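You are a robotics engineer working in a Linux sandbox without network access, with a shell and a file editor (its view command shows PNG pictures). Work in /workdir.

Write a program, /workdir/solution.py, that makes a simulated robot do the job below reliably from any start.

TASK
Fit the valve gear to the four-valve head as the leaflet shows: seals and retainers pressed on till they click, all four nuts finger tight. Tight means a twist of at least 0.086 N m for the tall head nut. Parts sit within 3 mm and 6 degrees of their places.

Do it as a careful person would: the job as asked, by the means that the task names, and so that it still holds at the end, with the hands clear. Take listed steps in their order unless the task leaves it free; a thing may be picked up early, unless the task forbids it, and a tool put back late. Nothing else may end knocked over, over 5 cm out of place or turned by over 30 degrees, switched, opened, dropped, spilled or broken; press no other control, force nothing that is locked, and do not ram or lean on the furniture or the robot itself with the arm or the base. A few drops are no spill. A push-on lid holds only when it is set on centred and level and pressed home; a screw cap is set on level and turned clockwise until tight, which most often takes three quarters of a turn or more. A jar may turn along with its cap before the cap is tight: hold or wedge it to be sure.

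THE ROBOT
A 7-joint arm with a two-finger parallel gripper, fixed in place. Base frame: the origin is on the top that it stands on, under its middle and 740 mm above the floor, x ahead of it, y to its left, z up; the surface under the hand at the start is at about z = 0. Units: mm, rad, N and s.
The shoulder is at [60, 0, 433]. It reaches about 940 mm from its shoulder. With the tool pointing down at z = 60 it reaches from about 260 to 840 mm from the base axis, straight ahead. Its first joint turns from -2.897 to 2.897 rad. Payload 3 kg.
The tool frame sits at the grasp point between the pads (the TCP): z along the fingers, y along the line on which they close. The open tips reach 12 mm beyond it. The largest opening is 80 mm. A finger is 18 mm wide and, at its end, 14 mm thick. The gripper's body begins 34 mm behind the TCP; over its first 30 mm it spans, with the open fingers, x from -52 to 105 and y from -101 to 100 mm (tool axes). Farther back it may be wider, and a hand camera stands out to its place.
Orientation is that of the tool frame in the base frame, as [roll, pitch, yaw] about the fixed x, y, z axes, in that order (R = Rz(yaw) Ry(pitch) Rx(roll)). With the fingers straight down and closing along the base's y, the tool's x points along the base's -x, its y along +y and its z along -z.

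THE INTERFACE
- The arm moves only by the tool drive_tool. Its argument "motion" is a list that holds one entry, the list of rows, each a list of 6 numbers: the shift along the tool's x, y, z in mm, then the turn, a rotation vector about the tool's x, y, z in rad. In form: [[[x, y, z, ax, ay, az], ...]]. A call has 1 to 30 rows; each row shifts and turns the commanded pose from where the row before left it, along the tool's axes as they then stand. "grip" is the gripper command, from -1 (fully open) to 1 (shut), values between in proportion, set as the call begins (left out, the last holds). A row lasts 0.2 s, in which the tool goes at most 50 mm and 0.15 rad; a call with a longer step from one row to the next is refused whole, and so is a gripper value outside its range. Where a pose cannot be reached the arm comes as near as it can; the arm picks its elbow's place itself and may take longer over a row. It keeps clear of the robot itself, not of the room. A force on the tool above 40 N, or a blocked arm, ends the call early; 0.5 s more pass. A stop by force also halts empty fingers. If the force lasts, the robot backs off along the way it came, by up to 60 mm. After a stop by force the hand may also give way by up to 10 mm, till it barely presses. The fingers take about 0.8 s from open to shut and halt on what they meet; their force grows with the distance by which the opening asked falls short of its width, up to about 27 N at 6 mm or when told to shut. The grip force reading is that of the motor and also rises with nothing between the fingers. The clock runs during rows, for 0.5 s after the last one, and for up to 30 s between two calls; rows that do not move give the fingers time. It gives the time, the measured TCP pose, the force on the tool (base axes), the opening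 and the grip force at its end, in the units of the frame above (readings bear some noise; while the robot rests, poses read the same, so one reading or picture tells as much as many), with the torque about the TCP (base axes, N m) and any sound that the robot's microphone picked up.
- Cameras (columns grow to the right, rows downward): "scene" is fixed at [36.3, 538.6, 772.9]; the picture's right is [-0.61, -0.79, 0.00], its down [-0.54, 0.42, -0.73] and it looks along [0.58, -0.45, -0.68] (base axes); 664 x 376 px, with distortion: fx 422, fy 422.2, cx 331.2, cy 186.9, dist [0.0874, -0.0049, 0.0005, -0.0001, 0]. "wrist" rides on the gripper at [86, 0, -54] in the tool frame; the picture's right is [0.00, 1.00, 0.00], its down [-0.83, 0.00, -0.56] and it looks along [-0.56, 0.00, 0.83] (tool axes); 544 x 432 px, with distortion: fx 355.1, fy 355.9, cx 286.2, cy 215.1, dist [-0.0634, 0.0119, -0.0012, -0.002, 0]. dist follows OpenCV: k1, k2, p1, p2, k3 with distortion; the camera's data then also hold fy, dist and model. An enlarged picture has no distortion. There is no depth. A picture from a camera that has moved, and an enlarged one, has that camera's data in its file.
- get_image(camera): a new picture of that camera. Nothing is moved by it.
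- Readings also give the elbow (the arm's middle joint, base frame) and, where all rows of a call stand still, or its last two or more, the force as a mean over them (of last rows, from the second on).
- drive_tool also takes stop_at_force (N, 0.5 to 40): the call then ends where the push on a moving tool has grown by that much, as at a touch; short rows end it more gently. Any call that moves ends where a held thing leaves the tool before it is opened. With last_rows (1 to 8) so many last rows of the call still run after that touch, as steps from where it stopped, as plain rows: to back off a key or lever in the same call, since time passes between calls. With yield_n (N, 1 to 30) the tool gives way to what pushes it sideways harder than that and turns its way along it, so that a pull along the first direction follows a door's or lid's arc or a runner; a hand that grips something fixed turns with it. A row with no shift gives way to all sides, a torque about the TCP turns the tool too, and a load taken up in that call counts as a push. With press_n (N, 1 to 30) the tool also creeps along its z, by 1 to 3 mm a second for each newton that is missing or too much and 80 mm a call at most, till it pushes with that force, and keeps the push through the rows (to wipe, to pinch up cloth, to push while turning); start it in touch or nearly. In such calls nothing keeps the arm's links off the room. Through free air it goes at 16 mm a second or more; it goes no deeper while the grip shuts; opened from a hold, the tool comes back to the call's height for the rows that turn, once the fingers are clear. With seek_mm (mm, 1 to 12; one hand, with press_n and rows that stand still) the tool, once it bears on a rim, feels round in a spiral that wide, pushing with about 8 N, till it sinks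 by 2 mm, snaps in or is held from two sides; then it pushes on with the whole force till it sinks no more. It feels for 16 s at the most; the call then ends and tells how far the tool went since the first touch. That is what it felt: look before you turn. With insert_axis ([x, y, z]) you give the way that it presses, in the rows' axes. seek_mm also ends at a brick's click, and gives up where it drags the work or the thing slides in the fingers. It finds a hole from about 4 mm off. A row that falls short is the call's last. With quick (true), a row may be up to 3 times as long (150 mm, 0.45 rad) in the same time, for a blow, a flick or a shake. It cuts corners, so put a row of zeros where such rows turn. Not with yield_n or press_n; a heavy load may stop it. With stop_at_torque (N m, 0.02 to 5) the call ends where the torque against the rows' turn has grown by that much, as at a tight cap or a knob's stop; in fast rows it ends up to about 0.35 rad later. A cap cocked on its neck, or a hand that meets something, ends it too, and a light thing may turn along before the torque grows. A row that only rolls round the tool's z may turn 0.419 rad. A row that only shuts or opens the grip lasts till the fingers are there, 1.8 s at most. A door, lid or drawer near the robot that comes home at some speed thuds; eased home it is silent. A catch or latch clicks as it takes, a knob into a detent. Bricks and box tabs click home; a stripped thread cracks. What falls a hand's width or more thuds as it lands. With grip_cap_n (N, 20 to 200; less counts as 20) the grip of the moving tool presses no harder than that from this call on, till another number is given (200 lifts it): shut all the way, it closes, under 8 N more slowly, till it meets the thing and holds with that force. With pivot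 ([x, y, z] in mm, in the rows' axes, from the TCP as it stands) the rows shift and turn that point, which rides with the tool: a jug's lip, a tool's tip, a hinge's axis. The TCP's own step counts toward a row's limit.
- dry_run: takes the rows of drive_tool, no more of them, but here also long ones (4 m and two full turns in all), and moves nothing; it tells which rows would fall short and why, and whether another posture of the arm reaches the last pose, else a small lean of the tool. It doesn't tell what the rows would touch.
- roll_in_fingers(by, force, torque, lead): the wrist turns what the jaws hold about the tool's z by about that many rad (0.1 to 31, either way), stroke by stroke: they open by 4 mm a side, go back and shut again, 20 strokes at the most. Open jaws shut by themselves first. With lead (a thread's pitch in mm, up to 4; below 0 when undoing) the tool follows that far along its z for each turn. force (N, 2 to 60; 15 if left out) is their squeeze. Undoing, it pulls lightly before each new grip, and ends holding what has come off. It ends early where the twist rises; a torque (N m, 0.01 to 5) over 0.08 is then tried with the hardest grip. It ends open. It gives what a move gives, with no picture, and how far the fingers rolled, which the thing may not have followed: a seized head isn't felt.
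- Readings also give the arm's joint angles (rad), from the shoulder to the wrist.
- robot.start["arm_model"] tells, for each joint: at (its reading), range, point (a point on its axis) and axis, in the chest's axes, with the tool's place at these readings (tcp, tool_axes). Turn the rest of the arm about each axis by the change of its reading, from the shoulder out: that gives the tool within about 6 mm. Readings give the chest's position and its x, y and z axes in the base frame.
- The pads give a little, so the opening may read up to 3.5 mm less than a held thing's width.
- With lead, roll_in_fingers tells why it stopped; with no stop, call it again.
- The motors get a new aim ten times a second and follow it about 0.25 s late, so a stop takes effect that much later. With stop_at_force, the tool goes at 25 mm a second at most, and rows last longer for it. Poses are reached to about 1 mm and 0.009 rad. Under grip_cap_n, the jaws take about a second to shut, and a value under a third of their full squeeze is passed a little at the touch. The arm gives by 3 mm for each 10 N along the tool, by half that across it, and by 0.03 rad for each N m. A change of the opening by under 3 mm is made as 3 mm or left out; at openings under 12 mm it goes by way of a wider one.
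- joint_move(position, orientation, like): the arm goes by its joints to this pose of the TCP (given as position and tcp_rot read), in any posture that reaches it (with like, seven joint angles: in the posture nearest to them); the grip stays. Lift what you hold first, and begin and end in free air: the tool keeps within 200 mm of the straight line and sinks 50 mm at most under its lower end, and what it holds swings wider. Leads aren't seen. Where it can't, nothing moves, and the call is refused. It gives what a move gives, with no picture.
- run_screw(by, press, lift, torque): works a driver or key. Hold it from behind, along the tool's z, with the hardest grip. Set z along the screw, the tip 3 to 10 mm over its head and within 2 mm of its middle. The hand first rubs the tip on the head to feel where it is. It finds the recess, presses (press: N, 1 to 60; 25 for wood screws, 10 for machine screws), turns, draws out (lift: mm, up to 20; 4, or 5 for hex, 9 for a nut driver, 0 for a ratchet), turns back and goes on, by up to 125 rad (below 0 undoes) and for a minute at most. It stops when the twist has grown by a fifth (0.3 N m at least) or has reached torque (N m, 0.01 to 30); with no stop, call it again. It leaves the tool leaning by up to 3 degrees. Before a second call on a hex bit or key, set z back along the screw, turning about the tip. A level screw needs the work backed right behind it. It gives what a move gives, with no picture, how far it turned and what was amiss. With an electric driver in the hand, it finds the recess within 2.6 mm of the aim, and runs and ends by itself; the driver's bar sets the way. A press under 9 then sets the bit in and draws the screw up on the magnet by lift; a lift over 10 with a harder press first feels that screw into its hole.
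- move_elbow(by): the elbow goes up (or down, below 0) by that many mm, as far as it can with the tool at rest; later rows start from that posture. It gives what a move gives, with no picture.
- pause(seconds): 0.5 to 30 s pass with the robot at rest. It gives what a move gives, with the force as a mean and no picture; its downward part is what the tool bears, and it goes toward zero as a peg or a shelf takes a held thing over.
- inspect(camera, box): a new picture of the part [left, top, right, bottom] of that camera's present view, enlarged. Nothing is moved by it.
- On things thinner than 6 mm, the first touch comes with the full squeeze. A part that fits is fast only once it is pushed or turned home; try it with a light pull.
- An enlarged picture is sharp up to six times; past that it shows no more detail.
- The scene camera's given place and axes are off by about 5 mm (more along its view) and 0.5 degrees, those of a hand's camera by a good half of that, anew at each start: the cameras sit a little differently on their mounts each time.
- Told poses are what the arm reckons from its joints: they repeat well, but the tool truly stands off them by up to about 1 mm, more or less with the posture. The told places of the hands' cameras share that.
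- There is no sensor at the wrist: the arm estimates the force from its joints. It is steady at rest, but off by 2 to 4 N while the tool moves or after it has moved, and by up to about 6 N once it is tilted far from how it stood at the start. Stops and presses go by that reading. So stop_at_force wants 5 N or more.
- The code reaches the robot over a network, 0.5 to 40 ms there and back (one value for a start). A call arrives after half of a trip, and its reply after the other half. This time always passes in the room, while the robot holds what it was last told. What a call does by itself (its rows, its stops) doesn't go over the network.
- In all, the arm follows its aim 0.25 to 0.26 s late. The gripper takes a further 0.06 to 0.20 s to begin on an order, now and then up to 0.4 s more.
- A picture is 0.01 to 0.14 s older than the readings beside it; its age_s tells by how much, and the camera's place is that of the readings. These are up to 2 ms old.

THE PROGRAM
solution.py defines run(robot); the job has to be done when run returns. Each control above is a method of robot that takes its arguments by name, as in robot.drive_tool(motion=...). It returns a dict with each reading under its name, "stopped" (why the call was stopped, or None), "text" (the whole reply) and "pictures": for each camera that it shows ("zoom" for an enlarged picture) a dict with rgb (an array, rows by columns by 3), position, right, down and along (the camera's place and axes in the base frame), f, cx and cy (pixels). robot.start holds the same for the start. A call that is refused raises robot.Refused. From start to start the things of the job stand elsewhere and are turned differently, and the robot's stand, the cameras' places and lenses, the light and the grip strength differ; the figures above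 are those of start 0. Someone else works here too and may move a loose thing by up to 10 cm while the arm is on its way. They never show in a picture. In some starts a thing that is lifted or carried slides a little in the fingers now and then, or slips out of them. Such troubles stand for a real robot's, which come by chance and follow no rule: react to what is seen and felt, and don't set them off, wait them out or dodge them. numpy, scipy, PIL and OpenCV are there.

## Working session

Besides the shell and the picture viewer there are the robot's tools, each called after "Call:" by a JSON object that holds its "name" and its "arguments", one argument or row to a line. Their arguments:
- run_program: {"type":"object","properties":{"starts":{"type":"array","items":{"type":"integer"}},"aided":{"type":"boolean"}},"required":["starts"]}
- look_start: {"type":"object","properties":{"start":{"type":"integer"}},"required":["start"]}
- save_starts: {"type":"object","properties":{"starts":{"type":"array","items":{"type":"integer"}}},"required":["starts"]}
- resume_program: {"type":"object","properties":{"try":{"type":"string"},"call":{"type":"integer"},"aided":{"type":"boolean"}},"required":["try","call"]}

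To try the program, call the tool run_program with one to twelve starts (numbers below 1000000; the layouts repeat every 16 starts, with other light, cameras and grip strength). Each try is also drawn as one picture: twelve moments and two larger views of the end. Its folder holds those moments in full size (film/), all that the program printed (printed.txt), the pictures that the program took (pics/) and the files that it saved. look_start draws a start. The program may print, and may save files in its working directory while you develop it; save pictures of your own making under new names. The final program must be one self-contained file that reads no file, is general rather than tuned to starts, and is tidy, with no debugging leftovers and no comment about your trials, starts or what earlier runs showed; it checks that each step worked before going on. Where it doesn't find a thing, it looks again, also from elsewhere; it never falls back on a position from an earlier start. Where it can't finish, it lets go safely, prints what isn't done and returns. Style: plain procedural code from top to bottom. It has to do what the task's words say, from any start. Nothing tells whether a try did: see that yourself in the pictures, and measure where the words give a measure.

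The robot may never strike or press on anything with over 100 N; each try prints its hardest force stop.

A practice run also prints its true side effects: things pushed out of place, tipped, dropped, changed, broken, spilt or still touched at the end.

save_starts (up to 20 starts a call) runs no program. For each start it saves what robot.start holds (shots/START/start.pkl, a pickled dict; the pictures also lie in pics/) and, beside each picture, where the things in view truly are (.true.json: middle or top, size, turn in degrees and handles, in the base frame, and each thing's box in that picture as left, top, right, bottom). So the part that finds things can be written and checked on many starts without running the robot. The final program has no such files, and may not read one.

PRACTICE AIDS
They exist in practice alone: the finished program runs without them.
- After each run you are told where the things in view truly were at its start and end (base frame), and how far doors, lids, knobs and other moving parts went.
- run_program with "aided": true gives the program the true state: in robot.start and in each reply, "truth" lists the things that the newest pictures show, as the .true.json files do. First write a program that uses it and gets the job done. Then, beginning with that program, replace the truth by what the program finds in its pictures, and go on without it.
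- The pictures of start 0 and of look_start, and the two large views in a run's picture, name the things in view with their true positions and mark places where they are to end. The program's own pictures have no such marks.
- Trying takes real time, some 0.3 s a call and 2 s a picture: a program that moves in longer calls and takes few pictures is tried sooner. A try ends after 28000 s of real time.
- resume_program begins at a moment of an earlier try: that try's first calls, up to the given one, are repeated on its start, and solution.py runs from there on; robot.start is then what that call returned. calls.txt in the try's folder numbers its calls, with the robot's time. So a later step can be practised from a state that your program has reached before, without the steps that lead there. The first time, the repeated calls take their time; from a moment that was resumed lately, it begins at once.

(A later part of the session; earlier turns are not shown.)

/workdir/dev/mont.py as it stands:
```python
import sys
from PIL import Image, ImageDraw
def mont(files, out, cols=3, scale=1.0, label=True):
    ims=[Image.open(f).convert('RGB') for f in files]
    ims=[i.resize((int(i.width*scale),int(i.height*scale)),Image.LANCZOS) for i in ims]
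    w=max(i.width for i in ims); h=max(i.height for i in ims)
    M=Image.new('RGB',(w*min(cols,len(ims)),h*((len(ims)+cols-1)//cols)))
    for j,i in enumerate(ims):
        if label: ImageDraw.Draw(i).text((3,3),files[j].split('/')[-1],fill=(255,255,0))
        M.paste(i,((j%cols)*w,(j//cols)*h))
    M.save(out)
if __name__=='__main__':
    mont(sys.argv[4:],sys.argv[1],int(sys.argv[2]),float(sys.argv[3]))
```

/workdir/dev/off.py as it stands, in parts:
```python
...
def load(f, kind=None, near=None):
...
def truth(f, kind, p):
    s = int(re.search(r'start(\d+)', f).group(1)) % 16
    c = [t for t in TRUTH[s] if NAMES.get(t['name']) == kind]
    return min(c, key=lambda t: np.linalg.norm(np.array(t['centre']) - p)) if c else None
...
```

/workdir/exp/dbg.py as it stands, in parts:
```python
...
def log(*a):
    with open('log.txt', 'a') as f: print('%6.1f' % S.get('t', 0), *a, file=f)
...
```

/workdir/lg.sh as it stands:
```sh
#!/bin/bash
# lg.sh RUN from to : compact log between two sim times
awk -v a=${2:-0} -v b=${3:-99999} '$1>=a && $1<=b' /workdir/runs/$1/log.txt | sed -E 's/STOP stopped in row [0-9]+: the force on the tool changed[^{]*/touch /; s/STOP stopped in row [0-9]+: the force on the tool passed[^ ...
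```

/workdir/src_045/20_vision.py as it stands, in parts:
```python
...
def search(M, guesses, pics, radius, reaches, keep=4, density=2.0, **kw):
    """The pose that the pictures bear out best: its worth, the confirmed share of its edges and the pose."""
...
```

```bash
cd /workdir; cat src/50_parts.py
```

```text
# ---------------------------------------------------------------- finding the loose parts

COUNT = dict(seal=4, spring=4, retainer=4, camshaft=1, dowel=2, carrier=1, nut=4)
SMALL = dict(seal=(6, 6.5), spring=(17, 11.5), retainer=(6, 11), dowel=(8, 6), nut=(8, 6.5))  # half height, radius
TINTS = dict(seal=(-0.68, 0.08), spring=(-0.3, -0.52), retainer=(0.03, 0.4), nut=(-0.15, -0.28), dowel=(-0.08, -0.1))
SURE = dict(seal=0.52, spring=0.55, retainer=0.52, camshaft=0.45, dowel=0.48, carrier=0.5, nut=0.58)  # share of edges
BEYOND_DOUBT = 0.11  # by how much a share has to pass SURE for no second look to be needed
FINE = [1, 0.7, 0.5, 0.3, 0.2, 0.2]


def cover(pic, solids, margin):
    """The mask of the picture that the solids take up, widened by so many pixels."""
    mask = np.zeros(pic['rgb'].shape[:2], np.uint8)
    for _, corners in solids:
        uv, depth = project(pic, corners)
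        if depth.min() > 5:
            cv2.fillConvexPoly(mask, cv2.convexHull(np.clip(uv, -9000, 9000).astype(np.int32)), 1)
    return cv2.dilate(mask, np.ones((2 * margin + 1,) * 2, np.uint8)) > 0


def on_table(point):
    x, y, _ = apply(inverse(S['board']), point)
    return abs(x) < 560 and -240 < y < 340


def ground(P):
    """The height of the table, the board, the head's plate or the head's floor under each point."""
    x, y, _ = apply(inverse(S['board']), P).T
    return np.select([(abs(x) < 56) & (abs(y) < 68), (abs(x) < 87) & (abs(y) < 79), (abs(x) < 350) & (abs(y + 10) < 140)],
                     [FLOOR_TOP, PLATE_TOP, BOARD_TOP], 0.0)


def screened(pic, but=None):
    """The picture, with all that is known to block its view."""
    pic['screens'] += obstacles(but)
    return pic


def spots(pic, size, least, known):
    """Places at which something of about this radius stands out from the ground: how clearly, where, and its tint."""
    scale = pic['f'] / (pic['T'][2, 3] - BOARD_TOP)
    rgb = cv2.GaussianBlur(pic['rgb'], (0, 0), 0.8 * scale)
    L = np.log(rgb.astype(np.float32) + 8)
    d = L - np.log(cv2.medianBlur(rgb, 2 * int((14 + 1.5 * size) * scale) + 1).astype(np.float32) + 8)
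    odd = np.sqrt(4 * (np.diff(d) ** 2).sum(2) + d.mean(2) ** 2)
    odd[cover(pic, known, 2) | cover(pic, pic['screens'], int(12 * scale))] = 0
    strength, weight, mean = (cv2.GaussianBlur(a, (0, 0), size * scale / 2) for a in (odd, odd ** 2, L * odd[..., None] ** 2))
    peaks = np.argwhere((strength > least) & (strength == cv2.dilate(strength, np.ones((int(2 * size * scale) | 1,) * 2))))
    out = []
    for v, u in peaks:
        around = sample(strength, (circle(3 * size * scale) + (u, v))[None])[0]
        clear = strength[v, u] - 0.8 * np.minimum(around[:16], around[16:]).max()
        point = at_height(pic, (u, v), BOARD_TOP + size / 2)[0]
        if clear > least and on_table(point) and min(u, v, odd.shape[1] - u, odd.shape[0] - v) > 8:
            out.append((clear, point, -np.diff(mean[v, u] / weight[v, u] - S['wood'])))
    return out


def attitudes(kind):
    """Groups of ways in which a part may rest (standing, lying, leaning), each way with the height of its origin."""
    if kind == 'camshaft':
        return [[(spin('z', a) @ spin('x', b), 17 + 40 * abs(b)) for a in np.arange(0, 6.28, 0.1309) for b in (0, -0.2, 0.2)]]
    if kind == 'carrier':
        return [[(spin('z', a), 0) for a in np.arange(0, 3.14, 0.1122)]]
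    (half, radius), ended = SMALL[kind], kind in ('seal', 'retainer', 'nut')
    groups = []
    for tilts in ([0] + [180] * ended, [90], [30, 60] + [125, 155] * ended):
        groups.append([])
        for tilt in np.radians(tilts):
            count = max(int(21 * np.sin(tilt)), 3 if kind == 'nut' else 1)
            groups[-1] += [(spin('z', 2 * np.pi * k / count + 0.35 * k * (count == 3)) @ spin('y', tilt) @ spin('z', np.pi / 6),
                            np.hypot(half * np.cos(tilt), radius * np.sin(tilt))) for k in range(count)]
    return groups


def levels(pic, uv, spread):
    """The heights at which something seen at this pixel may rest; those in between are for leaning on an edge."""
    heights = (0, 6, BOARD_TOP, 17, PLATE_TOP, FLOOR_TOP)
    under = [ground(at_height(pic, uv, z + 8) + level(circle(spread, n=8), 0)) for z in heights]
    return [z for z, g in zip(heights, under) if g.min() <= z <= g.max()] or [BOARD_TOP]


def corners_of(kind, T=np.eye(4)):
    return apply(T, np.concatenate([corners for _, corners in MODELS[kind]['solids']]))


def blue(pic, point):
    """Where the picture has the springs' colour, with the gaps between the coils closed."""
    if 'blue' not in pic:
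        scale = pic['f'] / project(pic, point)[1][0]
        L = np.log(cv2.GaussianBlur(pic['rgb'].astype(np.float32), (0, 0), 0.15 * scale) + 8) - S['wood']
        mask = np.clip((L[..., 2] - L[..., 0] - 0.45) * 700, 0, 160).astype(np.uint8)
        disc = cv2.getStructuringElement(cv2.MORPH_ELLIPSE, (int(9 * scale) | 1,) * 2)
        rgb = cv2.cvtColor(cv2.morphologyEx(mask, cv2.MORPH_CLOSE, disc) + 60, cv2.COLOR_GRAY2RGB)
        pic['blue'] = {'rgb': rgb, **{key: pic[key] for key in ('f', 'c', 'T', 'screens')}}
    return pic['blue']


def rested(kind, T, pics):
    """The pose squared up with the ground, if the part stands or lies flat on it."""
    half, radius = SMALL[kind]
    axis = T[:3, 2]
    flat = abs(axis[2]) < 0.7
    aim = unit(axis * (1, 1, 0)) if flat else np.array([0, 0, np.sign(axis[2])])
    height = ground(T[:3, 3]) + (radius if flat else half)
    if angle(axis, aim) > (0.35 if kind == 'spring' else 0.25) or abs(height - T[2, 3]) > 3.5:
        return T
    p = at_height(pics[-1], project(pics[-1], T[:3, 3])[0], height)[0]
    return refined(kind, pose(p, twist(unit(np.cross(axis, aim)) * angle(axis, aim)) @ T[:3, :3]), pics)


def refined(kind, T, pics):
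    """The pose shifted and turned over the ground to where it fits the pictures best."""
    freedom = (2, 2, 0.02, 1e-4, 1e-4, 0.1)
    if kind == 'spring' and abs(T[2, 2]) < 0.95:
        return fit(MODELS['coil'], T, [blue(pic, T[:3, 3]) for pic in pics], [1.5, 1, 1], freedom)
    return search(MODELS[kind], [T], pics, 4 if kind == 'spring' else 0.5, FINE, 1, 3, freedom=freedom)[2]


def support(kind, T, pics):
    """The share of a part's edges that the pictures confirm at this pose; none if something else takes up its place."""
    if any((planes[:, :3] @ middle(kind, T) - planes[:, 3]).max() < 2 for planes, _ in pics[0]['screens']):
        return 0.0
    if kind == 'spring':
        found, total = agreement(MODELS['coil'], T, [blue(pic, T[:3, 3]) for pic in pics], 1.0)
    else:
        found, total = agreement(MODELS[kind], T, pics, 0.2 if kind in SMALL else 0.4)
    return found / max(total, (70 if kind in SMALL else 300) * len(pics))


def settled(kind, guesses, pics, radius):
    """The best pose near one of the guesses, with its worth: more if it rests on the ground in an ordinary way."""
    depth = 3 if len(pics) > 1 else 0.3
    if kind == 'spring':
        masks = [blue(pic, guesses[0][:3, 3]) for pic in pics]
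        worth, _, T = search(MODELS['coil'], guesses, masks, radius, [3, 2, 1.5, 1, 1], 4, 1.2, freedom=(3, 3, depth, 0.1, 0.1, 0.15))
    elif kind in SMALL:
        worth, _, T = search(MODELS[kind], guesses, pics, radius, [1.5] + FINE, 4, 3, freedom=(3, 3, depth, 0.15, 0.15, 0.15))
    else:
        worth, _, T = search(MODELS['shaft' if kind == 'camshaft' else kind], guesses, pics, radius,
                             [3, 2, 1.5, 1, 0.7, 0.5, 0.4], 6, 1, freedom=(9, 9, 3, 0.15, 0.15, 0.15))
    T = rested(kind, T, pics) if kind in SMALL else T
    corners = corners_of(kind, T)
    if kind in SMALL and 0.01 < abs(T[2, 2]) < 0.9999 and not (kind == 'retainer' and -0.75 < T[2, 2] < -0.5):
        worth -= 8 if np.ptp(ground(1.2 * corners - 0.2 * T[:3, 3])) else 20
    return worth - 2 * np.clip(abs((corners[:, 2] - ground(corners)).min()) - 1.5, 0, 8), T


def identify(kind, point, pics, radius, guesses=()):
    """The pose of a part of this kind near the point: its worth, the confirmed share of its edges and the pose."""
    uv = project(pics[0], point)[0]
    heights = levels(pics[0], uv, 14 if kind in SMALL else 25)
    if kind not in SMALL and point[2] > FLOOR_TOP:  # it lies on the bearings, the valves or the studs
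        heights = [75, 90, 105, 120]
    found = [settled(kind, [pose(at_height(pics[0], uv, z + height)[0]) @ R for R, height in group], pics, radius)
             for z in heights for group in attitudes(kind)]
    worth, T = max(found + [settled(kind, [T], pics, radius) for T in guesses], key=lambda c: c[0])
    if kind in SMALL and 0.3 < support(kind, T, pics) < 0.72:
        nearby = [T @ pose(R=twist((*w, 0))) for r in (0.15, 0.3) for w in circle(r, n=8)]
        worth, T = max((worth, T), settled(kind, nearby, pics, 4), key=lambda c: c[0])
    if kind == 'camshaft':
        T = rolled(T, pics)[2]
    return worth, support(kind, T, pics), T


def rolled(T, pics):
    """The camshaft's pose with the turn about its axis that the lobes show."""
    M, rolls = MODELS['camshaft'], [T @ spin('y', a) for a in np.arange(0, 6.28, 0.1745)]
    rolls.sort(key=lambda U: np.dot(agreement(M, U, pics, 0.5), (-1, 0.4)))
    return search(M, rolls[:4], pics, 1, [1, 0.7, 0.5, 0.4], freedom=(9, 9, 3, 0.15, 0.15, 0.15))


def add(kind, T, share=1.0, tries=0):
    S['things'].append(dict(kind=kind, T=T, share=share, tries=tries, failed=[], blocked=False))
    return S['things'][-1]


def forget(thing):
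    S['things'] = [other for other in S['things'] if other is not thing]


def loose(kind):
    return [thing for thing in S['things'] if thing['kind'] == kind]


def surety(thing):
    return thing['share'] - SURE[thing['kind']]


def missing(kind, margin=BEYOND_DOUBT):
    """How many parts of this kind are still to be found. A part counts if it was made out with this margin to spare."""
    return COUNT[kind] - sum(k == kind for k, _ in S['fitted']) - sum(surety(thing) > margin for thing in loose(kind))


def credible(kind, T, share):
    """Whether a match is good enough. It has to be better at a place where a closer look has shown nothing before."""
    return share > SURE[kind] + 0.1 * sum(k == kind and apart(T, U) < 10 for k, U in S['refuted'])


def middle(kind, T):
    return apply(T, (0, 0, 20 * (kind == 'carrier')))


def in_line(point, eye, margin=4):
    """The known part that lies on the line of sight to this point, or None."""
    for thing in sorted(S['things'], key=surety, reverse=True):
        solids = [(planes, C + margin * unit(C - C.mean(0))) for planes, C in shapes(thing['kind'], thing['T'])]
        if hidden((point + unit(point - eye) * 30)[None], eye, solids, -margin)[0]:
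            return thing


def large_part(kind, wide, guesses):
    """Look for the camshaft or the carrier in a wide picture, and make sure of it in an enlarged one."""
    M = MODELS['shaft' if kind == 'camshaft' else kind]
    bare = dict(rgb=wide['rgb'], f=wide['f'], c=wide['c'], T=wide['T'], screens=[],
                blank=cover(wide, fixtures() + loose_shapes() + wide['screens'], 3))
    h, w = wide['rgb'].shape[:2]
    places = at_height(wide, [(w * a, h * b) for a in (0.3, 0.7) for b in (0.28, 0.72)], 10)
    turns = attitudes(kind)[0][::3 if kind == 'camshaft' else 1]
    ranked = [slide(M, pose(p + (0, 0, height)) @ R, bare, 130, 0.8) for p in places for R, height in turns]
    tried = []
    for worth, T in sorted(ranked, key=lambda c: -c[0])[:60]:
        point = middle(kind, T)
        if len(tried) == guesses or not on_table(point) or any(np.linalg.norm(point - p) < 45 for p in tried):
            continue
        if worth > -0.11 * outline(M, T, bare)[3].sum():
            tried.append(point)
            pic = screened(photo(point, 170))
            _, share, T = identify(kind, T[:3, 3], [pic], 25)
            save('big_%s_%d' % (kind, share * 100), pic, [(MODELS[kind], T)]); log('  big', kind, round(worth), round(share, 2), vec(T))  #D
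            if credible(kind, T, share) and len(showing(MODELS[kind], T, pic)) > 350:
                S['things'] = [other for other in S['things'] if surety(other) > BEYOND_DOUBT or apart(other['T'], T) > 60]
                add(kind, T, share)
                return


def scan(centre, sought, least, on_head=False):
    """From where the camera is, find missing parts of the sought kinds around a point; if asked, on the head as well."""
    wide = photo(centre, 9999)
    save('wide', wide)  #D
    for kind in ('carrier', 'camshaft'):
        if kind in sought and missing(kind) > 0:
            large_part(kind, wide, 3)
    size, found, seen = np.array(S['lens']['rgb'].shape[1::-1]), [], []
    for corner in ((0, 0), (1, 0), (0, 1), (1, 1)) * any(kind in SMALL for kind in sought):
        found += spots(enlarge(size * corner, 1.9), 7, least, fixtures()[2 * on_head:])
    for clear, point, tint in sorted(found, key=lambda c: -c[0]):
        off = {kind: np.linalg.norm(tint - TINTS[kind]) for kind in SMALL}
        kinds = [kind for kind in SMALL if off[kind] < min(0.35, min(off.values()) + 0.16) or sought == [kind] and clear > 0.7]
        rival = in_line(point, wide['T'][:3, 3])
        if any(np.linalg.norm(point - p) < 11 for p in seen) or rival and surety(rival) > BEYOND_DOUBT:
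            continue
        if any(kind in sought and missing(kind) > 0 for kind in kinds):
            seen.append(point)
            pic = screened(photo(point, 60), rival)
            (worth, share, T), kind = max(((identify(kind, point, [pic], 14), kind) for kind in kinds), key=lambda c: c[0][0])
            save('%s_%d' % (kind, share * 100), pic, [(MODELS[kind], T)]); log('  spot', round(clear, 2), tint, kind, round(worth), round(share, 2), T[:3, 3], round(np.degrees(angle(T[:3, 2], (0, 0, 1)))), rival and rival['kind'])  #D
            if credible(kind, T, share) and worth > 0:
                rival = rival if rival and apart(rival['T'], T) < (14 if rival['kind'] in SMALL else 40) else None
                if not rival or share - SURE[kind] > surety(rival):
                    forget(rival)
                    add(kind, T, share)
        elif kinds and all(np.linalg.norm(point - p) > 11 for p in S['used']):
            S['used'].append(point)


def survey(kinds, thorough=0):
    """Look over the bench till all parts of these kinds are known; each more thorough round looks from other places."""
    places = [[(0, 10), (250, 10), (-250, 10)], [(x, y) for y in (-90, 130) for x in (110, -110, 360, -360)],
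              [(x, y) for y in (0, 170, -150) for x in (0, 200, -200, 400, -400)]][thorough]
    for x, y in places:
        centre = apply(S['board'], (x, y, BOARD_TOP))
        if any(missing(kind) > 0 for kind in kinds):
            if view(centre, 440 - 70 * thorough, headings=bearing(S['board']) + np.arange(8) * np.pi / 4):
                scan(centre, kinds, 0.22 - 0.05 * thorough, thorough > 0)


def seek(kind, near=None):
    """Find the parts of a kind that aren't where they were thought to be: first close by, then all over the bench."""
    log('SEEK', kind, near, missing(kind), missing(kind, 0))  #D
    if near is not None:
        centre, unlike = np.r_[near[:2], BOARD_TOP], (0, 0, -1)
        for by in (0, 0.6):
            if missing(kind) > 0 and view(centre, 360, unlike=unlike, by=by):
                unlike = (S['tool'] @ S['camera'])[:3, 2]
                scan(centre, [kind], 0.2, True)
        if kind not in SMALL and missing(kind, 0) > 0:  # it may have fallen on the head
            examine(add(kind, S['head'] @ shift(z=BEARING_TOP + 10), SURE[kind], tries=1))
    for thorough in range(3):
        if missing(kind, 0) > 0:
            survey([kind], thorough)


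def find_bench():
    """Find the board with its head and the leaflet behind it, and calibrate the hand camera."""
    pics, calibrated, head = [straightened(S['robot'].start['pictures']['scene'])], False, None
    S['leaflet'] = shift(z=-999)
    rise(370, 40)
    for k in range(8):
        S['board'] = S['head'] = spot_board(pics) if head is None else head
        target = apply(S['head'], (0, 0, 70))
        if not view(target, 440, headings=None if k == 0 else np.radians([k * 135 + d for d in (-20, 0, 20)])):
            continue
        calibrated = calibrated or calibrate()
        head = match_head(S['head'], photo(target, 290))
        pics.append(photo(target, 9999))
        log('bench', calibrated, head is not None and vec(head), vec(inverse(S['mount']) @ S['camera'])); save('bench', pics[-1])  #D
        if head is not None:
            S['head'], S['board'] = head, pose((*head[:2, 3], 0)) @ spin('z', bearing(head))
            leaflet = match_leaflet(pics[-1:])
            log('leaflet', leaflet is not None and vec(inverse(head) @ leaflet))  #D
            if calibrated and leaflet is not None:
                wood = np.dstack([*np.meshgrid(np.r_[-250:-100:5, 100:250:5], np.arange(-110, 120, 5)), np.full((46, 60), 12)])
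                L, seen = colours(pics[-1], apply(S['board'], wood))
                S['leaflet'], S['wood'] = leaflet, np.median(L[seen], 0)
                return True
    return False
```

```bash
cd /workdir; ./lg.sh 045_start88 0 110 170 | grep -v touch | head -70; ls runs/045_start88 | grep -i "spring\|pkl" | head -40
```

```text
 4.9 bench True [489.96 259.64 1.12 0.02 -0.05 179.9 ] [0.3 2.04 1.6 0.09 0.09 0.11]
 4.9 leaflet [-102.2 132.7 -1.03 0.03 0.01 0.05]
 7.8 big carrier 344 0.72 [224.88 209.74 12.84 0.34 -0.01 179.91]
 7.8 big camshaft 76 0.61 [340.11 224.54 35.67 -79.35 0.01 161.56]
 7.8 spot 1.53 [-0.22 -0.47] spring 48 0.84 [611.64 312.78 29. ] 0 None
 7.8 spot 1.46 [-0.22 -0.46] spring 53 0.93 [646.48 243.91 29. ] 0 None
 7.8 spot 1.24 [0.09 0.5 ] retainer 92 0.87 [780.6 422.43 6. ] 0 None
 7.8 spot 1.07 [-0.67 0.09] seal 85 0.81 [814.05 197.79 18. ] 0 None
 7.8 spot 1.02 [0.06 0.46] retainer 44 0.71 [352.8 418.19 10.01] 54 None
 7.8 spot 1.01 [0.08 0.5 ] retainer 87 0.85 [685.7 301.86 18. ] 0 None
 7.8 spot 1.0 [-0.65 0.07] seal 91 0.82 [701.8 389.7 18. ] 0 None
 7.8 spot 0.95 [-0.69 0.09] seal 87 0.81 [428.25 404.37 18. ] 0 None
 7.8 spot 0.85 [-0.1 -0.23] nut 52 0.76 [497.79 156.26 18.5 ] 90 None
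 7.8 spot 0.83 [-0.13 -0.26] nut 53 0.78 [381.82 154.4 18.5 ] 90 None
 7.8 spot 0.72 [-0.17 -0.31] nut 61 0.82 [373.07 316.41 18.5 ] 90 None
 7.8 spot 0.69 [-0.39 -0.61] spring 62 0.93 [556.78 437.05 11.5 ] 90 None
 7.8 spot 0.53 [-0.07 -0.07] dowel 16 0.46 [381.92 380.27 20. ] 0 None
 7.8 spot 0.52 [-0.02 -0.01] dowel 31 0.64 [544.15 367.07 20. ] 0 None
 7.8 spot 0.43 [-0.18 -0.27] dowel 17 0.0 [429.22 402.79 20. ] 0 None
 7.8 spot 0.41 [-0.18 -0.27] nut -16 0.46 [527.17 389.56 18.5 ] 71 None
 7.8 spot 0.39 [0.03 0.01] dowel 12 0.0 [371.64 316.21 18. ] 90 None
 7.8 spot 0.27 [-0.09 -0.14] dowel -5 0.43 [168.87 121.78 12.01] 75 None
 7.8 spot 0.24 [ 0.02 -0. ] dowel 8 0.56 [509.82 187.18 72.67] 101 None
 7.8 spot 0.23 [-0.08 -0.14] dowel 0 0.0 [133.2 211.69 18. ] 90 None
 65.0 spot 0.75 [-0. -0.02] dowel 24 0.0 [250.29 253.35 18. ] 90 None
 65.0 spot 0.62 [-0.15 -0.27] nut 54 0.79 [151.05 388.62 18.5 ] 90 None
 65.0 spot 0.55 [ 0. -0.03] dowel 14 0.0 [199.49 251.27 18. ] 90 None
 65.0 spot 0.54 [-0.02 0.02] dowel 19 0.56 [380.83 380.14 20. ] 0 None
 65.0 spot 0.43 [0.09 0.03] dowel 6 0.52 [462.83 345.62 28.16] 79 None
 65.0 spot 0.43 [0.03 0. ] dowel -10 0.32 [397.87 327.41 28.15] 90 None
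 65.0 spot 0.42 [-0.18 -0.26] dowel 10 0.0 [424.82 401.68 20. ] 0 None
 65.0 spot 0.31 [0.1 0.07] retainer 10 0.41 [471.25 183.59 33.15] 90 None
 65.0 spot 0.25 [-0.07 -0.12] dowel -3 0.0 [133.89 218.13 18. ] 102 None
 65.0 spot 0.23 [-0.08 -0.13] nut -9 0.3 [151.54 138.43 18.5 ] 90 None
 106.2 spot 1.13 [-0.65 0.1 ] seal 90 0.88 [736.34 263.99 18. ] 0 None
 106.2 spot 0.92 [0.06 0.46] retainer 59 0.72 [815.37 327.92 18. ] 0 None
 106.2 spot 0.28 [-0.01 -0. ] dowel -11 0.0 [831.34 402.11 12. ] 91 None
 106.2 spot 0.25 [-0.01 -0.02] dowel -7 0.0 [834.95 137.39 6. ] 91 None
 106.2 SEEK carrier None 0 0
 106.2 SEEK camshaft None 0 0
 106.2 missing {'spring': np.int64(1), 'dowel': np.int64(1)}
 106.2 cpu 101
 106.2 ===== seal [33. 15. 82.2]
d0004_001_bench.pkl
d0007_002_wide.pkl
d0007_003_big_carrier_72.pkl
d0007_004_big_camshaft_60.pkl
d0007_005_spring_84.jpg
d0007_005_spring_84.pkl
d0007_006_spring_92.jpg
d0007_006_spring_92.pkl
d0007_007_retainer_87.pkl
d0007_008_seal_81.pkl
d0007_009_retainer_70.pkl
d0007_010_retainer_85.pkl
d0007_011_seal_82.pkl
d0007_012_seal_81.pkl
d0007_013_nut_75.pkl
d0007_014_nut_78.pkl
d0007_015_nut_81.pkl
d0007_016_spring_92.jpg
d0007_016_spring_92.pkl
d0007_017_dowel_46.pkl
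d0007_018_dowel_63.pkl
d0007_019_dowel_0.pkl
d0007_020_nut_45.pkl
d0007_021_dowel_0.pkl
d0007_022_dowel_42.pkl
d0007_023_dowel_55.pkl
d0007_024_dowel_0.pkl
d0065_025_wide.pkl
d0065_026_dowel_0.pkl
d0065_027_nut_78.pkl
d0065_028_dowel_0.pkl
d0065_029_dowel_55.pkl
d0065_030_dowel_51.pkl
d0065_031_dowel_31.pkl
d0065_032_dowel_0.pkl
d0065_033_retainer_40.pkl
d0065_034_dowel_0.pkl
d0065_035_nut_29.pkl
d0106_036_wide.pkl
d0106_037_seal_88.pkl
```

```bash
cd /workdir; cat src/40_scene.py; sed -n 155,255p src/10_shapes.py; cat dev/off.py exp/dbg.py
```

```text
# ---------------------------------------------------------------- finding the board, the head and the leaflet

def straightened(picture):
    """A whole picture of a camera, without its lens's distortion."""
    K = np.array([[picture['f'], 0, picture['cx']], [0, picture['f'], picture['cy']], [0, 0, 1]])
    lens = K.copy()
    lens[1, 1] = picture['fy']
    return dict(rgb=cv2.undistort(picture['rgb'], lens, np.array(picture['dist']), None, K), f=picture['f'], c=K[:2, 2],
                T=told_camera(picture), screens=[])


def colours(pic, P):
    """The picture's log colours at a grid of points, and which of the points it shows."""
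    uv, depth = project(pic, P.reshape(-1, 3))
    rgb = sample(pic['rgb'], np.clip(uv, -9, 9999).reshape(*P.shape[:2], 2))
    seen = np.all((uv > 0) & (uv < np.array(pic['rgb'].shape[1::-1]) - 1), 1) & (depth > 50)
    return np.log(rgb.astype(np.float32) + 8), seen.reshape(P.shape[:2]) & rgb.any(2)


def spot_board(pics):
    """The rough pose of the wooden board with the head's red plate in its middle, up to half a turn."""
    xs, ys = np.arange(-300, 1100, 5.0), np.arange(-1000, 1000, 5.0)
    P = np.dstack([*np.meshgrid(xs, ys), np.full((len(ys), len(xs)), 14.0)])
    wood, red, count = np.zeros((3, len(ys), len(xs)), np.float32)
    for pic in pics:
        L, seen = colours(pic, P)
        if seen.any():
            L = cv2.GaussianBlur(L, (3, 3), 0)
            warm, yellow = ((d - np.median(d[seen])) for d in (L[..., 0] - L[..., 1], L[..., 1] - L[..., 2]))
            wood += seen * np.where((yellow > 0.12) & (warm > 0.03) & (warm < 0.35), 1, -0.5)
            red += seen * (warm > 0.25) * (yellow < 0.12)
            count += seen
    X, Y = np.meshgrid(*[np.arange(-90, 91) * 5.0] * 2)
    found = []
    for a in np.radians(np.arange(0, 180, 2.5)):
        u, v = np.abs(X * np.cos(a) + Y * np.sin(a)), np.abs(Y * np.cos(a) - X * np.sin(a))
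        plate, board, border = (u < 90) & (v < 90), (u < 355) & (v < 143), (u < 385) & (v < 173)
        worth = sum(cv2.filter2D(m / np.maximum(count, 1), -1, k.astype(np.float32), borderType=cv2.BORDER_CONSTANT)
                    for m, k in ((wood, 2.0 * board - border - plate), (red, 3.0 * plate)))
        _, best, _, (i, j) = cv2.minMaxLoc(worth)
        found.append((best, shift(xs[i], ys[j], HEAD_LIFT) @ spin('z', a)))
    return max(found, key=lambda c: c[0])[1]


def match_head(rough, pic):
    """The head's pose, turned so that x points to its dark port, or None."""
    _, share, T = search(MODELS['head'], [rough @ spin('z', a) for a in (-0.08, 0, 0.08)], [pic], 45,
                         [2, 1.5, 1, 0.6, 0.4, 0.3], keep=3, density=1.5, freedom=(20, 20, 0.3, 0.001, 0.001, 0.2))
    port = np.array([[(x, y, 44 + np.sqrt(15 ** 2 - y ** 2)) for x in (66, 67.5, 69)] for y in range(-8, 9, 2)])
    dark, bright = (np.median(colours(pic, apply(T, port * (s, 1, 1)))[0]) for s in (1, -1))
    if share < 0.55 or abs(bright - dark) < 0.2:
        return None
    return T if dark < bright else T @ spin('z', np.pi)


def match_leaflet(pics):
    """The leaflet's pose behind the board, or None."""
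    M, fits = MODELS['leaflet'], []
    guesses = [S['board'] @ shift(x, 220) @ spin('z', a) for x in (-120, 0, 120) for a in np.arange(-0.35, 0.36, 0.05)]
    for pic in pics:
        T = search(M, guesses, [pic], 90, [8, 6, 4], keep=4, density=0.35, freedom=(30, 30, 0.01, 1e-4, 1e-4, 0.1))[2]
        for d in (-8, -4, 0, 4, 8):
            fits.append(fit(M, T @ shift(y=d), pics, [6, 4, 2, 1], (20, 20, 0.01, 1e-4, 1e-4, 0.05)))
    found, total, T = max(((*agreement(M, T, pics, 1.0), T) for T in fits), key=lambda c: c[0] - 0.3 * c[1])
    return T if found > 0.35 * total + 50 else None




STEMS = [(33, 15), (33, -15), (-33, 15), (-33, -15)]
STUDS = [(23, 44), (-23, -44), (23, -44), (-23, 44)]
BOARD_TOP, PLATE_TOP, FLOOR_TOP, HEAD_LIFT = 12.0, 22.15, 66.65, 0.65  # over the table
BEARING_TOP, STEM_TOP, STUD_TOP = 89.0, 110.0, 121.0  # in the head's frame


def head_model():
    """The head on its plate: x points to the dark port, the camshaft's gear belongs at -y."""
    out = [block(-87, 87, -79, 79, 12, 21.5, rims=(0, 1), sides=False),
           prism(rounded(56, 68, 16), 21.5, 66, rims=(0, 0), sides=False),
           line(level(rounded(56, 68, 16), 70.65), (0, 0, 1), True),
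           line(level(rounded(52.2, 64.2, 12.5), 70.65), (0, 0, 1), True)]
    for s in (-1, 1):
        out += [rod(15, 50, 70, rims=(0, 0), sides=False, T=shift(z=44) @ spin('y', s * np.pi / 2)),
                block(-13, 13, s * 36, s * 52, 66, 77, rims=(0, 0), sides=False)]
    for at in STEMS:
        out += [ring(12.5, 66, at=at), rod(8, 66, 69, at, rims=(0, 1)), rod(5, 69, 76, at, rims=(0, 1)),
                rod(2.45, 76, 109, at, rims=(0, 0)), cone(2.45, 109, 1.65, STEM_TOP, at, rims=(0, 1))]
    for at in STUDS:
        sx, sy = np.sign(at)
        out += [rod(3.75, BEARING_TOP, 119.55, at, rims=(sx != sy, 0)), cone(3.75, 119.55, 2.77, STUD_TOP, at, rims=(0, 1)),
                block(sx * 13.1, sx * 32, sy * 36, sy * 52, 66, BEARING_TOP, rims=(0, 1), sides=False),
                ring(4.2, 21.5, at=(sx * 78, sy * 70))]
    return model(out + [ring(6.1, BEARING_TOP, at=at) for at in STUDS[:2]])


def camshaft_model(lobed=True):
    """The shaft lies along y with the gear at -y; the lobes' noses point up and outwards."""
    along = spin('x', -np.pi / 2)
    back, nose = np.linspace(0.88, 2 * np.pi - 0.88, 17), np.linspace(-0.88, 0.88, 6)
    lobe = np.r_[np.c_[11 * np.cos(back), 11 * np.sin(back)], np.c_[9.6 + 4.9 * np.cos(nose), 4.9 * np.sin(nose)]]
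    out = [rod(7.95, -54, 38.3, rims=(0, 0), T=along), rod(17, -59, -53.9, T=along)]
    for s in (-1, 1):
        out += [rod(12.85, s * 38.3, s * 49.7, T=along), rod(15.1, s * 32.25, s * 35.3, T=along),
                prism(lobe if lobed else circle(11), s * 4.9, s * 17.1, T=along @ spin('z', s * 0.9 - np.pi / 2))]
    return model(out)


def carrier_model():
    """The origin is in the middle of the face that sits on the bearings."""
    out = [block(-8.55, 8.55, -27.7, 27.7, 23.8, 39, rims=(0, 1)), block(-8.5, 8.5, -37.3, 37.3, 18, 23.8, rims=(0, 1))]
    for s in (-1, 1):
        fork = [(s * 9, -8.7), (s * 30, -19.15), (s * 30, 19.15), (s * 9, 8.7)]
        out += [block(-32, 32, s * 35.9, s * 52, 0, 22.9), prism(fork, 23, 28.7, rims=(0, 0), sides=False),
                line(level(fork[:2], 28.7), (0, 0, 1)), line(level(fork[2:], 28.7), (0, 0, 1))]
    for at in STEMS:
        out += [rod(4.55, 28.7, 31.8, at, n=6, rims=(0, 1)), rod(2.2, 31.8, 34.2, at, n=16, rims=(0, 1))]
    return model(out + [ring(4.5, 22.9, at=at) for at in STUDS])


def board_model():
    """The board with its cleats and pegs, in the frame of the head that it carries."""
    out = [block(-349.2, 349.2, -149, 129, -1, BOARD_TOP, rims=(0, 1), sides=False)]
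    out += [block(x - 2.8, x + 2.8, y - 4.9, y + 4.9, BOARD_TOP, 24.2, rims=(0, 1)) for x in (138, 162) for y in (-9, 79)]
    for s in (-1, 1):
        out += [block(s * 88.7, s * 98.4, -24.7, 24.7, BOARD_TOP, 19, rims=(0, 1)),
                block(-30, 30, s * 80.7, s * 90.2, BOARD_TOP, 19, rims=(0, 1))]
    return model(out, 2)


def leaflet_model():
    """The leaning card with the room behind it. The origin is in the middle of its foot."""
    lean = spin('x', np.pi / 3)
    frames = [line([(d - 210, d, 0), (210 - d, d, 0), (210 - d, 315 - e, 0), (d - 210, 315 - e, 0)], (0, 0, 1), True, lean)
              for d, e in ((0, 0), (5.5, 33))]
    side = [(0, 0), (157.5, 272.8), (165, 272.8), (165, 0)]
    return model(frames + [loft(*([(x, y, z) for y, z in side] for x in (-210, 210)), rims=(0, 0), sides=False)], 4)


def pads_model(gap):
    """The edges of the finger pads that the hand camera sees, in the tool frame."""
    out = []
    for s in (-1, 1):
        T = shift(y=s * gap / 2) @ np.diag([1.0, s, 1, 1])
        out += [line([(8.77, 0.5, -5.4), (8.77, 8.9, -5.4)], (1, 0, -1), T=T),
                line([(8.77, 9.42, -4.7), (8.77, 9.47, 8)], (1, 0, 0), T=T),
                line(level([(8.77, 0), (2.22, 0), (0, 1.55), (-2.22, 0), (-8.77, 0), (-8.77, 7.9)], -5.4), (0, 0, -1), T=T),
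                line([(8.77, 0, -5.4), (8.77, 0, 1.15), (8.77, 1.55, 3.37), (8.77, 0, 5.6), (8.77, 0, 8)], (1, 0, 0), T=T),
                line([(7.3, 1, 10.96), (7.3, 8.4, 10.96)], (1, 0, 1), T=T),
                line([(8.77, 14.34, -3.9), (8.77, 14.18, 8)], (1, 0, 0), T=T)]
    return model(out, 0.5)


MODELS = dict(
    head=head_model(), board=board_model(), leaflet=leaflet_model(),
    camshaft=camshaft_model(), shaft=camshaft_model(False), carrier=carrier_model(),
    seal=model(lathe((6.5, -6), (6.5, 1), (5.2, 2.8), (5.2, 3.45), (5.6, 3.45), (5.6, 4.2), (5, 4.2), (5, 5.35), (4.4, 6))
               + [ring(2.72, 6), ring(5.2, -6, -1)], 0.6),
    spring=model([rod(11.2, -15.6, 15.6), ring(8.2, 15.6), ring(8.2, -15.6, -1)], 0.8),
    retainer=model(lathe((7, -6), (7.8, -5.2), (7.8, -3), (11, -3), (11, 0.5), (6.5, 1.25), (6.5, 6))
                   + [ring(2.72, 6), ring(3.57, -6, -1)], 0.6),
    dowel=model(lathe((5.5, -8), (6, -7.45), (6, 7.45), (5.5, 8)) + [ring(4.7, 8), ring(4.7, -8, -1)], 0.6),
    nut=model([rod(8.15, -8, -6.45), rod(7.5, -6.45, 8, n=6, rims=(0, 1)), ring(4.3, 8), ring(4.3, -8, -1)], 0.6))
MODELS['coil'] = model([rod(11.2, -15.6, 15.6)], 0.8)
MODELS['coil']['sharp'][:] = False
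STAND = [block(-200, 148, -132, 219, 0, 101)[1:], rod(85, 100, 330, (55, 0), 12)[1:]]
RIM = [block(*box, 66, 70.7)[1:] for s in (-1, 1) for box in ((s * 52, s * 56, -60, 60), (-48, 48, s * 64, s * 68))]


"""offline helpers: load saved debug pictures into the program's state"""
import sys, glob, pickle, os, re
sys.path.insert(0, '/workdir')
import numpy as np, cv2
import solution as P
from solution import *
P.log = lambda *a: None
P.save = lambda *a, **k: None
TRUTH = pickle.load(open('/workdir/data/truth.pkl', 'rb'))
NAMES = {'valve spring':'spring','camshaft':'camshaft','hollow dowel':'dowel','rocker carrier':'carrier','stem seal':'seal','spring retainer':'retainer','tall head nut':'nut'}
_cur = [None]
def state(run, name='survey'):
    restore(None, '/workdir/runs/%s/%s.pkl' % (run, name)); _cur[0] = run
def load(f, kind=None, near=None):
    run = f.split('/')[-2]
    if _cur[0] != run: state(run)
    d, poses = pickle.load(open(f, 'rb'))
    S.update({k: v for k, v in d['state'].items() if v is not None}); S['gap'] = d['gap']; S['tool'] = d['tool']
    S['things'] = [dict(kind=k, T=T, share=1, tries=0) for k, T in d['things']]
    S['held'] = d['held'] and dict(kind=d['held'][0], G=d['held'][1])
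    pic = dict(rgb=cv2.imdecode(d['jpg'], 1), f=d['f'], c=d['c'], T=d['T'], tool=d['tool'], screens=placed(hand_solids(d['gap']), d['tool']))
    return pic, poses
def nearest(kind, p, within=30):
    c = [t for t in S['things'] if t['kind'] == kind and np.linalg.norm(t['T'][:3, 3] - p) < within]
    return min(c, key=lambda t: np.linalg.norm(t['T'][:3, 3] - p)) if c else None
def truth(f, kind, p):
    s = int(re.search(r'start(\d+)', f).group(1)) % 16
    c = [t for t in TRUTH[s] if NAMES.get(t['name']) == kind]
    return min(c, key=lambda t: np.linalg.norm(np.array(t['centre']) - p)) if c else None
def sheet(ims, cols=4, scale=0.7, out='/tmp/m.png'):
    ims = [cv2.resize(i, None, fx=scale, fy=scale, interpolation=cv2.INTER_AREA) for i in ims]
    h, w = max(i.shape[0] for i in ims), max(i.shape[1] for i in ims)
    M = np.zeros((h * ((len(ims) + cols - 1) // cols), w * min(cols, len(ims)), 3), np.uint8)
    for j, i in enumerate(ims): M[j // cols * h:j // cols * h + i.shape[0], j % cols * w:j % cols * w + i.shape[1]] = i
    cv2.imwrite(out, M[..., ::-1])
def label(im, text):
    im = im.copy(); cv2.putText(im, text, (4, 20), 0, 0.6, (255, 255, 0), 2); return im


import pickle, sys, time
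np.set_printoptions(precision=2, suppress=True, linewidth=170)
def vec(T): return np.r_[T[:3,3], np.degrees(rotvec(T[:3,:3]))]
def log(*a):
    with open('log.txt', 'a') as f: print('%6.1f' % S.get('t', 0), *a, file=f)
def brief(r, tag=''):
    log(tag, 'p', np.array(r['position']), 'F', np.array(r['force']), 'gap', r['finger_gap'], 'STOP %s' % r["stopped"][:260] if r['stopped'] else '',
          {k: v for k, v in r.items() if not k.startswith('stopped') and k not in ('t','position','force','wrist_torque','finger_gap','gripper_force','pictures','text','truth','arm_model','tcp_rot','joint angles','elbow','chest position','chest axes','stops so far','mean force',"joints allow a turn about the tool's z of")} or '')
    return r
def drawn(pic, items=()):
    im = pic['rgb'].copy()
    for M, T in items:
        for u, v in outline(M, T, pic)[1][::2]:
            cv2.circle(im, (int(u*16), int(v*16)), 12, (255,0,255), -1, cv2.LINE_AA, 4)
    return im
def save(name, pic, items=()):
    S['n'] = S.get('n', 0) + 1; name = 'd%04d_%03d_%s' % (S['t'], S['n'], name)
    cv2.imwrite(name + '.jpg', drawn(pic, items)[..., ::-1])
    small = {k: v for k, v in pic.items() if k in ('f', 'c', 'T', 'tool')}
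    small.update(jpg=cv2.imencode('.jpg', pic['rgb'], [cv2.IMWRITE_JPEG_QUALITY, 95])[1], gap=S['gap'], state={k: S.get(k) for k in ('head', 'board', 'leaflet', 'fitted', 'camera', 'wood')},
                 things=[(t['kind'], t['T']) for t in S['things']], held=S['held'] and (S['held']['kind'], S['held']['G']))
    pickle.dump((small, [T for M, T in items]), open(name + '.pkl', 'wb'))
def dump(name='state'):
    D = {k: v for k, v in S.items() if k not in ('robot', 'maps')}
    D['things'] = [{k: v for k, v in t.items() if k != 'pic'} for t in S['things']]
    D['lens'] = {**S['lens'], 'rgb': np.broadcast_to(np.uint8(0), (1, 1, 3)), 'shape': S['lens']['rgb'].shape}
    pickle.dump(D, open(name + '.pkl', 'wb')); log('cpu', round(time.process_time()))
def restore(robot, path):
    S.update(pickle.load(open(path, 'rb'))); S['robot'] = robot; S['lens']['rgb'] = np.zeros(S['lens']['shape'], np.uint8)
    if robot: note({'stopped': None, **robot.start})
```

```bash
cd /workdir; ls runs/045_start88/*.jpg | tail -14; python3 dev/mont.py /tmp/m.png 3 0.8 runs/045_start88/d0007_002_wide.jpg runs/045_start88/d0106_036_wide.jpg runs/045_start88/d0622_*spring*.jpg runs/045_start88/d0622_*wide.jpg runs/045_start88/d0004_001_bench.jpg
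```

```text
runs/045_start88/d0599_097_wide.jpg
runs/045_start88/d0608_098_wide.jpg
runs/045_start88/d0614_099_wide.jpg
runs/045_start88/d0617_100_wide.jpg
runs/045_start88/d0622_101_wide.jpg
runs/045_start88/d0622_102_spring_0.jpg
runs/045_start88/d0632_103_wide.jpg
runs/045_start88/d0641_104_wide.jpg
runs/045_start88/d0647_105_wide.jpg
runs/045_start88/d0650_106_wide.jpg
runs/045_start88/d0650_107_dowel_74.jpg
runs/045_start88/d0658_108_wide.jpg
runs/045_start88/d0666_109_wide.jpg
runs/045_start88/d0675_110_wide.jpg
```

View /tmp/m.png

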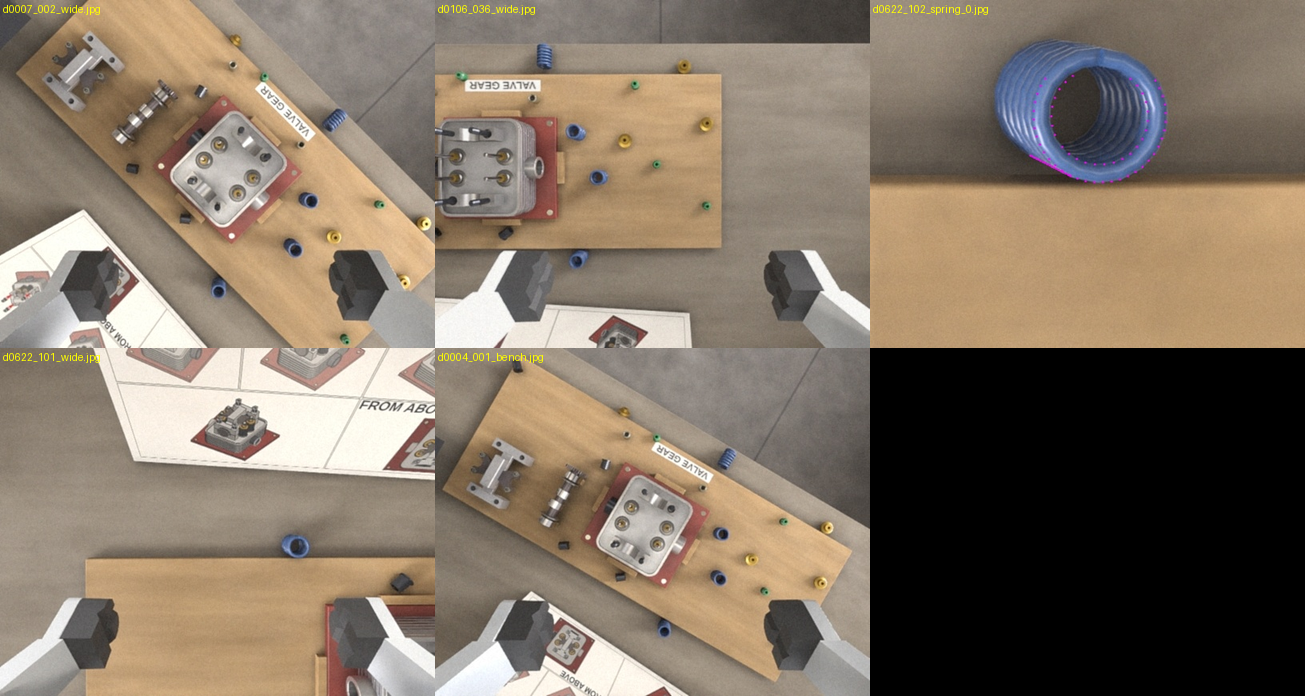

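```bash
cd /workdir; python3 - <<'EOF'
import glob,re,collections,pickle
import numpy as np
D=collections.defaultdict(list)
for f in sorted(glob.glob('runs/0[2-4]*_start*/log.txt')):
    s=int(re.search(r'start(\d+)',f).group(1))
    for l in open(f):
        if ' leaflet ' in l[:20]:
            m=re.findall(r'-?\d+\.?\d*',l.split('leaflet')[1])
            D[s%16].append((f.split('/')[1][:3]+'_%d'%s, [round(float(m[i])) for i in (0,1,5)] if m else None))
T=pickle.load(open('data/truth.pkl','rb'))
for k in sorted(D):
    print(k, collections.Counter(str(v) for _,v in D[k]).most_common(12))
EOF
```

```text
0 [('[-44, 205, -7]', 2), ('[-44, 200, -7]', 1), ('[-45, 204, -7]', 1), ('[-45, 200, -7]', 1)]
1 [('[60, 224, 12]', 3), ('[60, 229, 12]', 1), ('[58, 228, 12]', 1), ('[59, 224, 12]', 1), ('[66, 225, 12]', 1)]
2 [('[-97, 209, 2]', 3), ('[-96, 213, 2]', 2), ('[-53, 215, 2]', 1), ('[-98, 208, 2]', 1)]
3 [('[25, 217, -4]', 5), ('[26, 217, -4]', 2), ('[25, 222, -4]', 2), ('[24, 216, -4]', 1), ('[31, 216, -4]', 1)]
4 [('[-38, 191, 0]', 5), ('[-38, 190, 0]', 3), ('[-38, 192, 0]', 2), ('[-40, 193, -2]', 2), ('[-35, 195, 1]', 1)]
5 [('[-110, 211, -5]', 3), ('[-111, 211, -5]', 1), ('[-111, 212, -5]', 1), ('[-110, 212, -5]', 1)]
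6 [('[-89, 210, 7]', 9)]
7 [('[18, 224, -7]', 7), ('[18, 225, -7]', 1), ('[18, 230, -7]', 1)]
8 [('[-89, 222, -4]', 2), ('[-87, 227, -4]', 1), ('[-102, 133, 0]', 1)]
9 [('[-61, 188, 2]', 7), ('[-62, 193, 2]', 1)]
10 [('[28, 222, -11]', 3), ('[27, 217, -11]', 3), ('[30, 222, -11]', 1), ('[31, 222, -11]', 1), ('[28, 217, -11]', 1)]
11 [('[29, 182, -2]', 7)]
12 [('[16, 185, -4]', 3), ('[16, 185, -5]', 2), ('[15, 186, -4]', 1), ('[16, 186, -4]', 1)]
13 [('[-88, 194, -3]', 2), ('[-88, 193, -3]', 2), ('[-83, 193, -3]', 1)]
14 [('[-37, 190, -3]', 2), ('[-36, 194, -3]', 1)]
15 [('[55, 217, -7]', 2), ('[55, 218, -7]', 1), ('[56, 216, -7]', 1), ('[55, 216, -7]', 1)]
```

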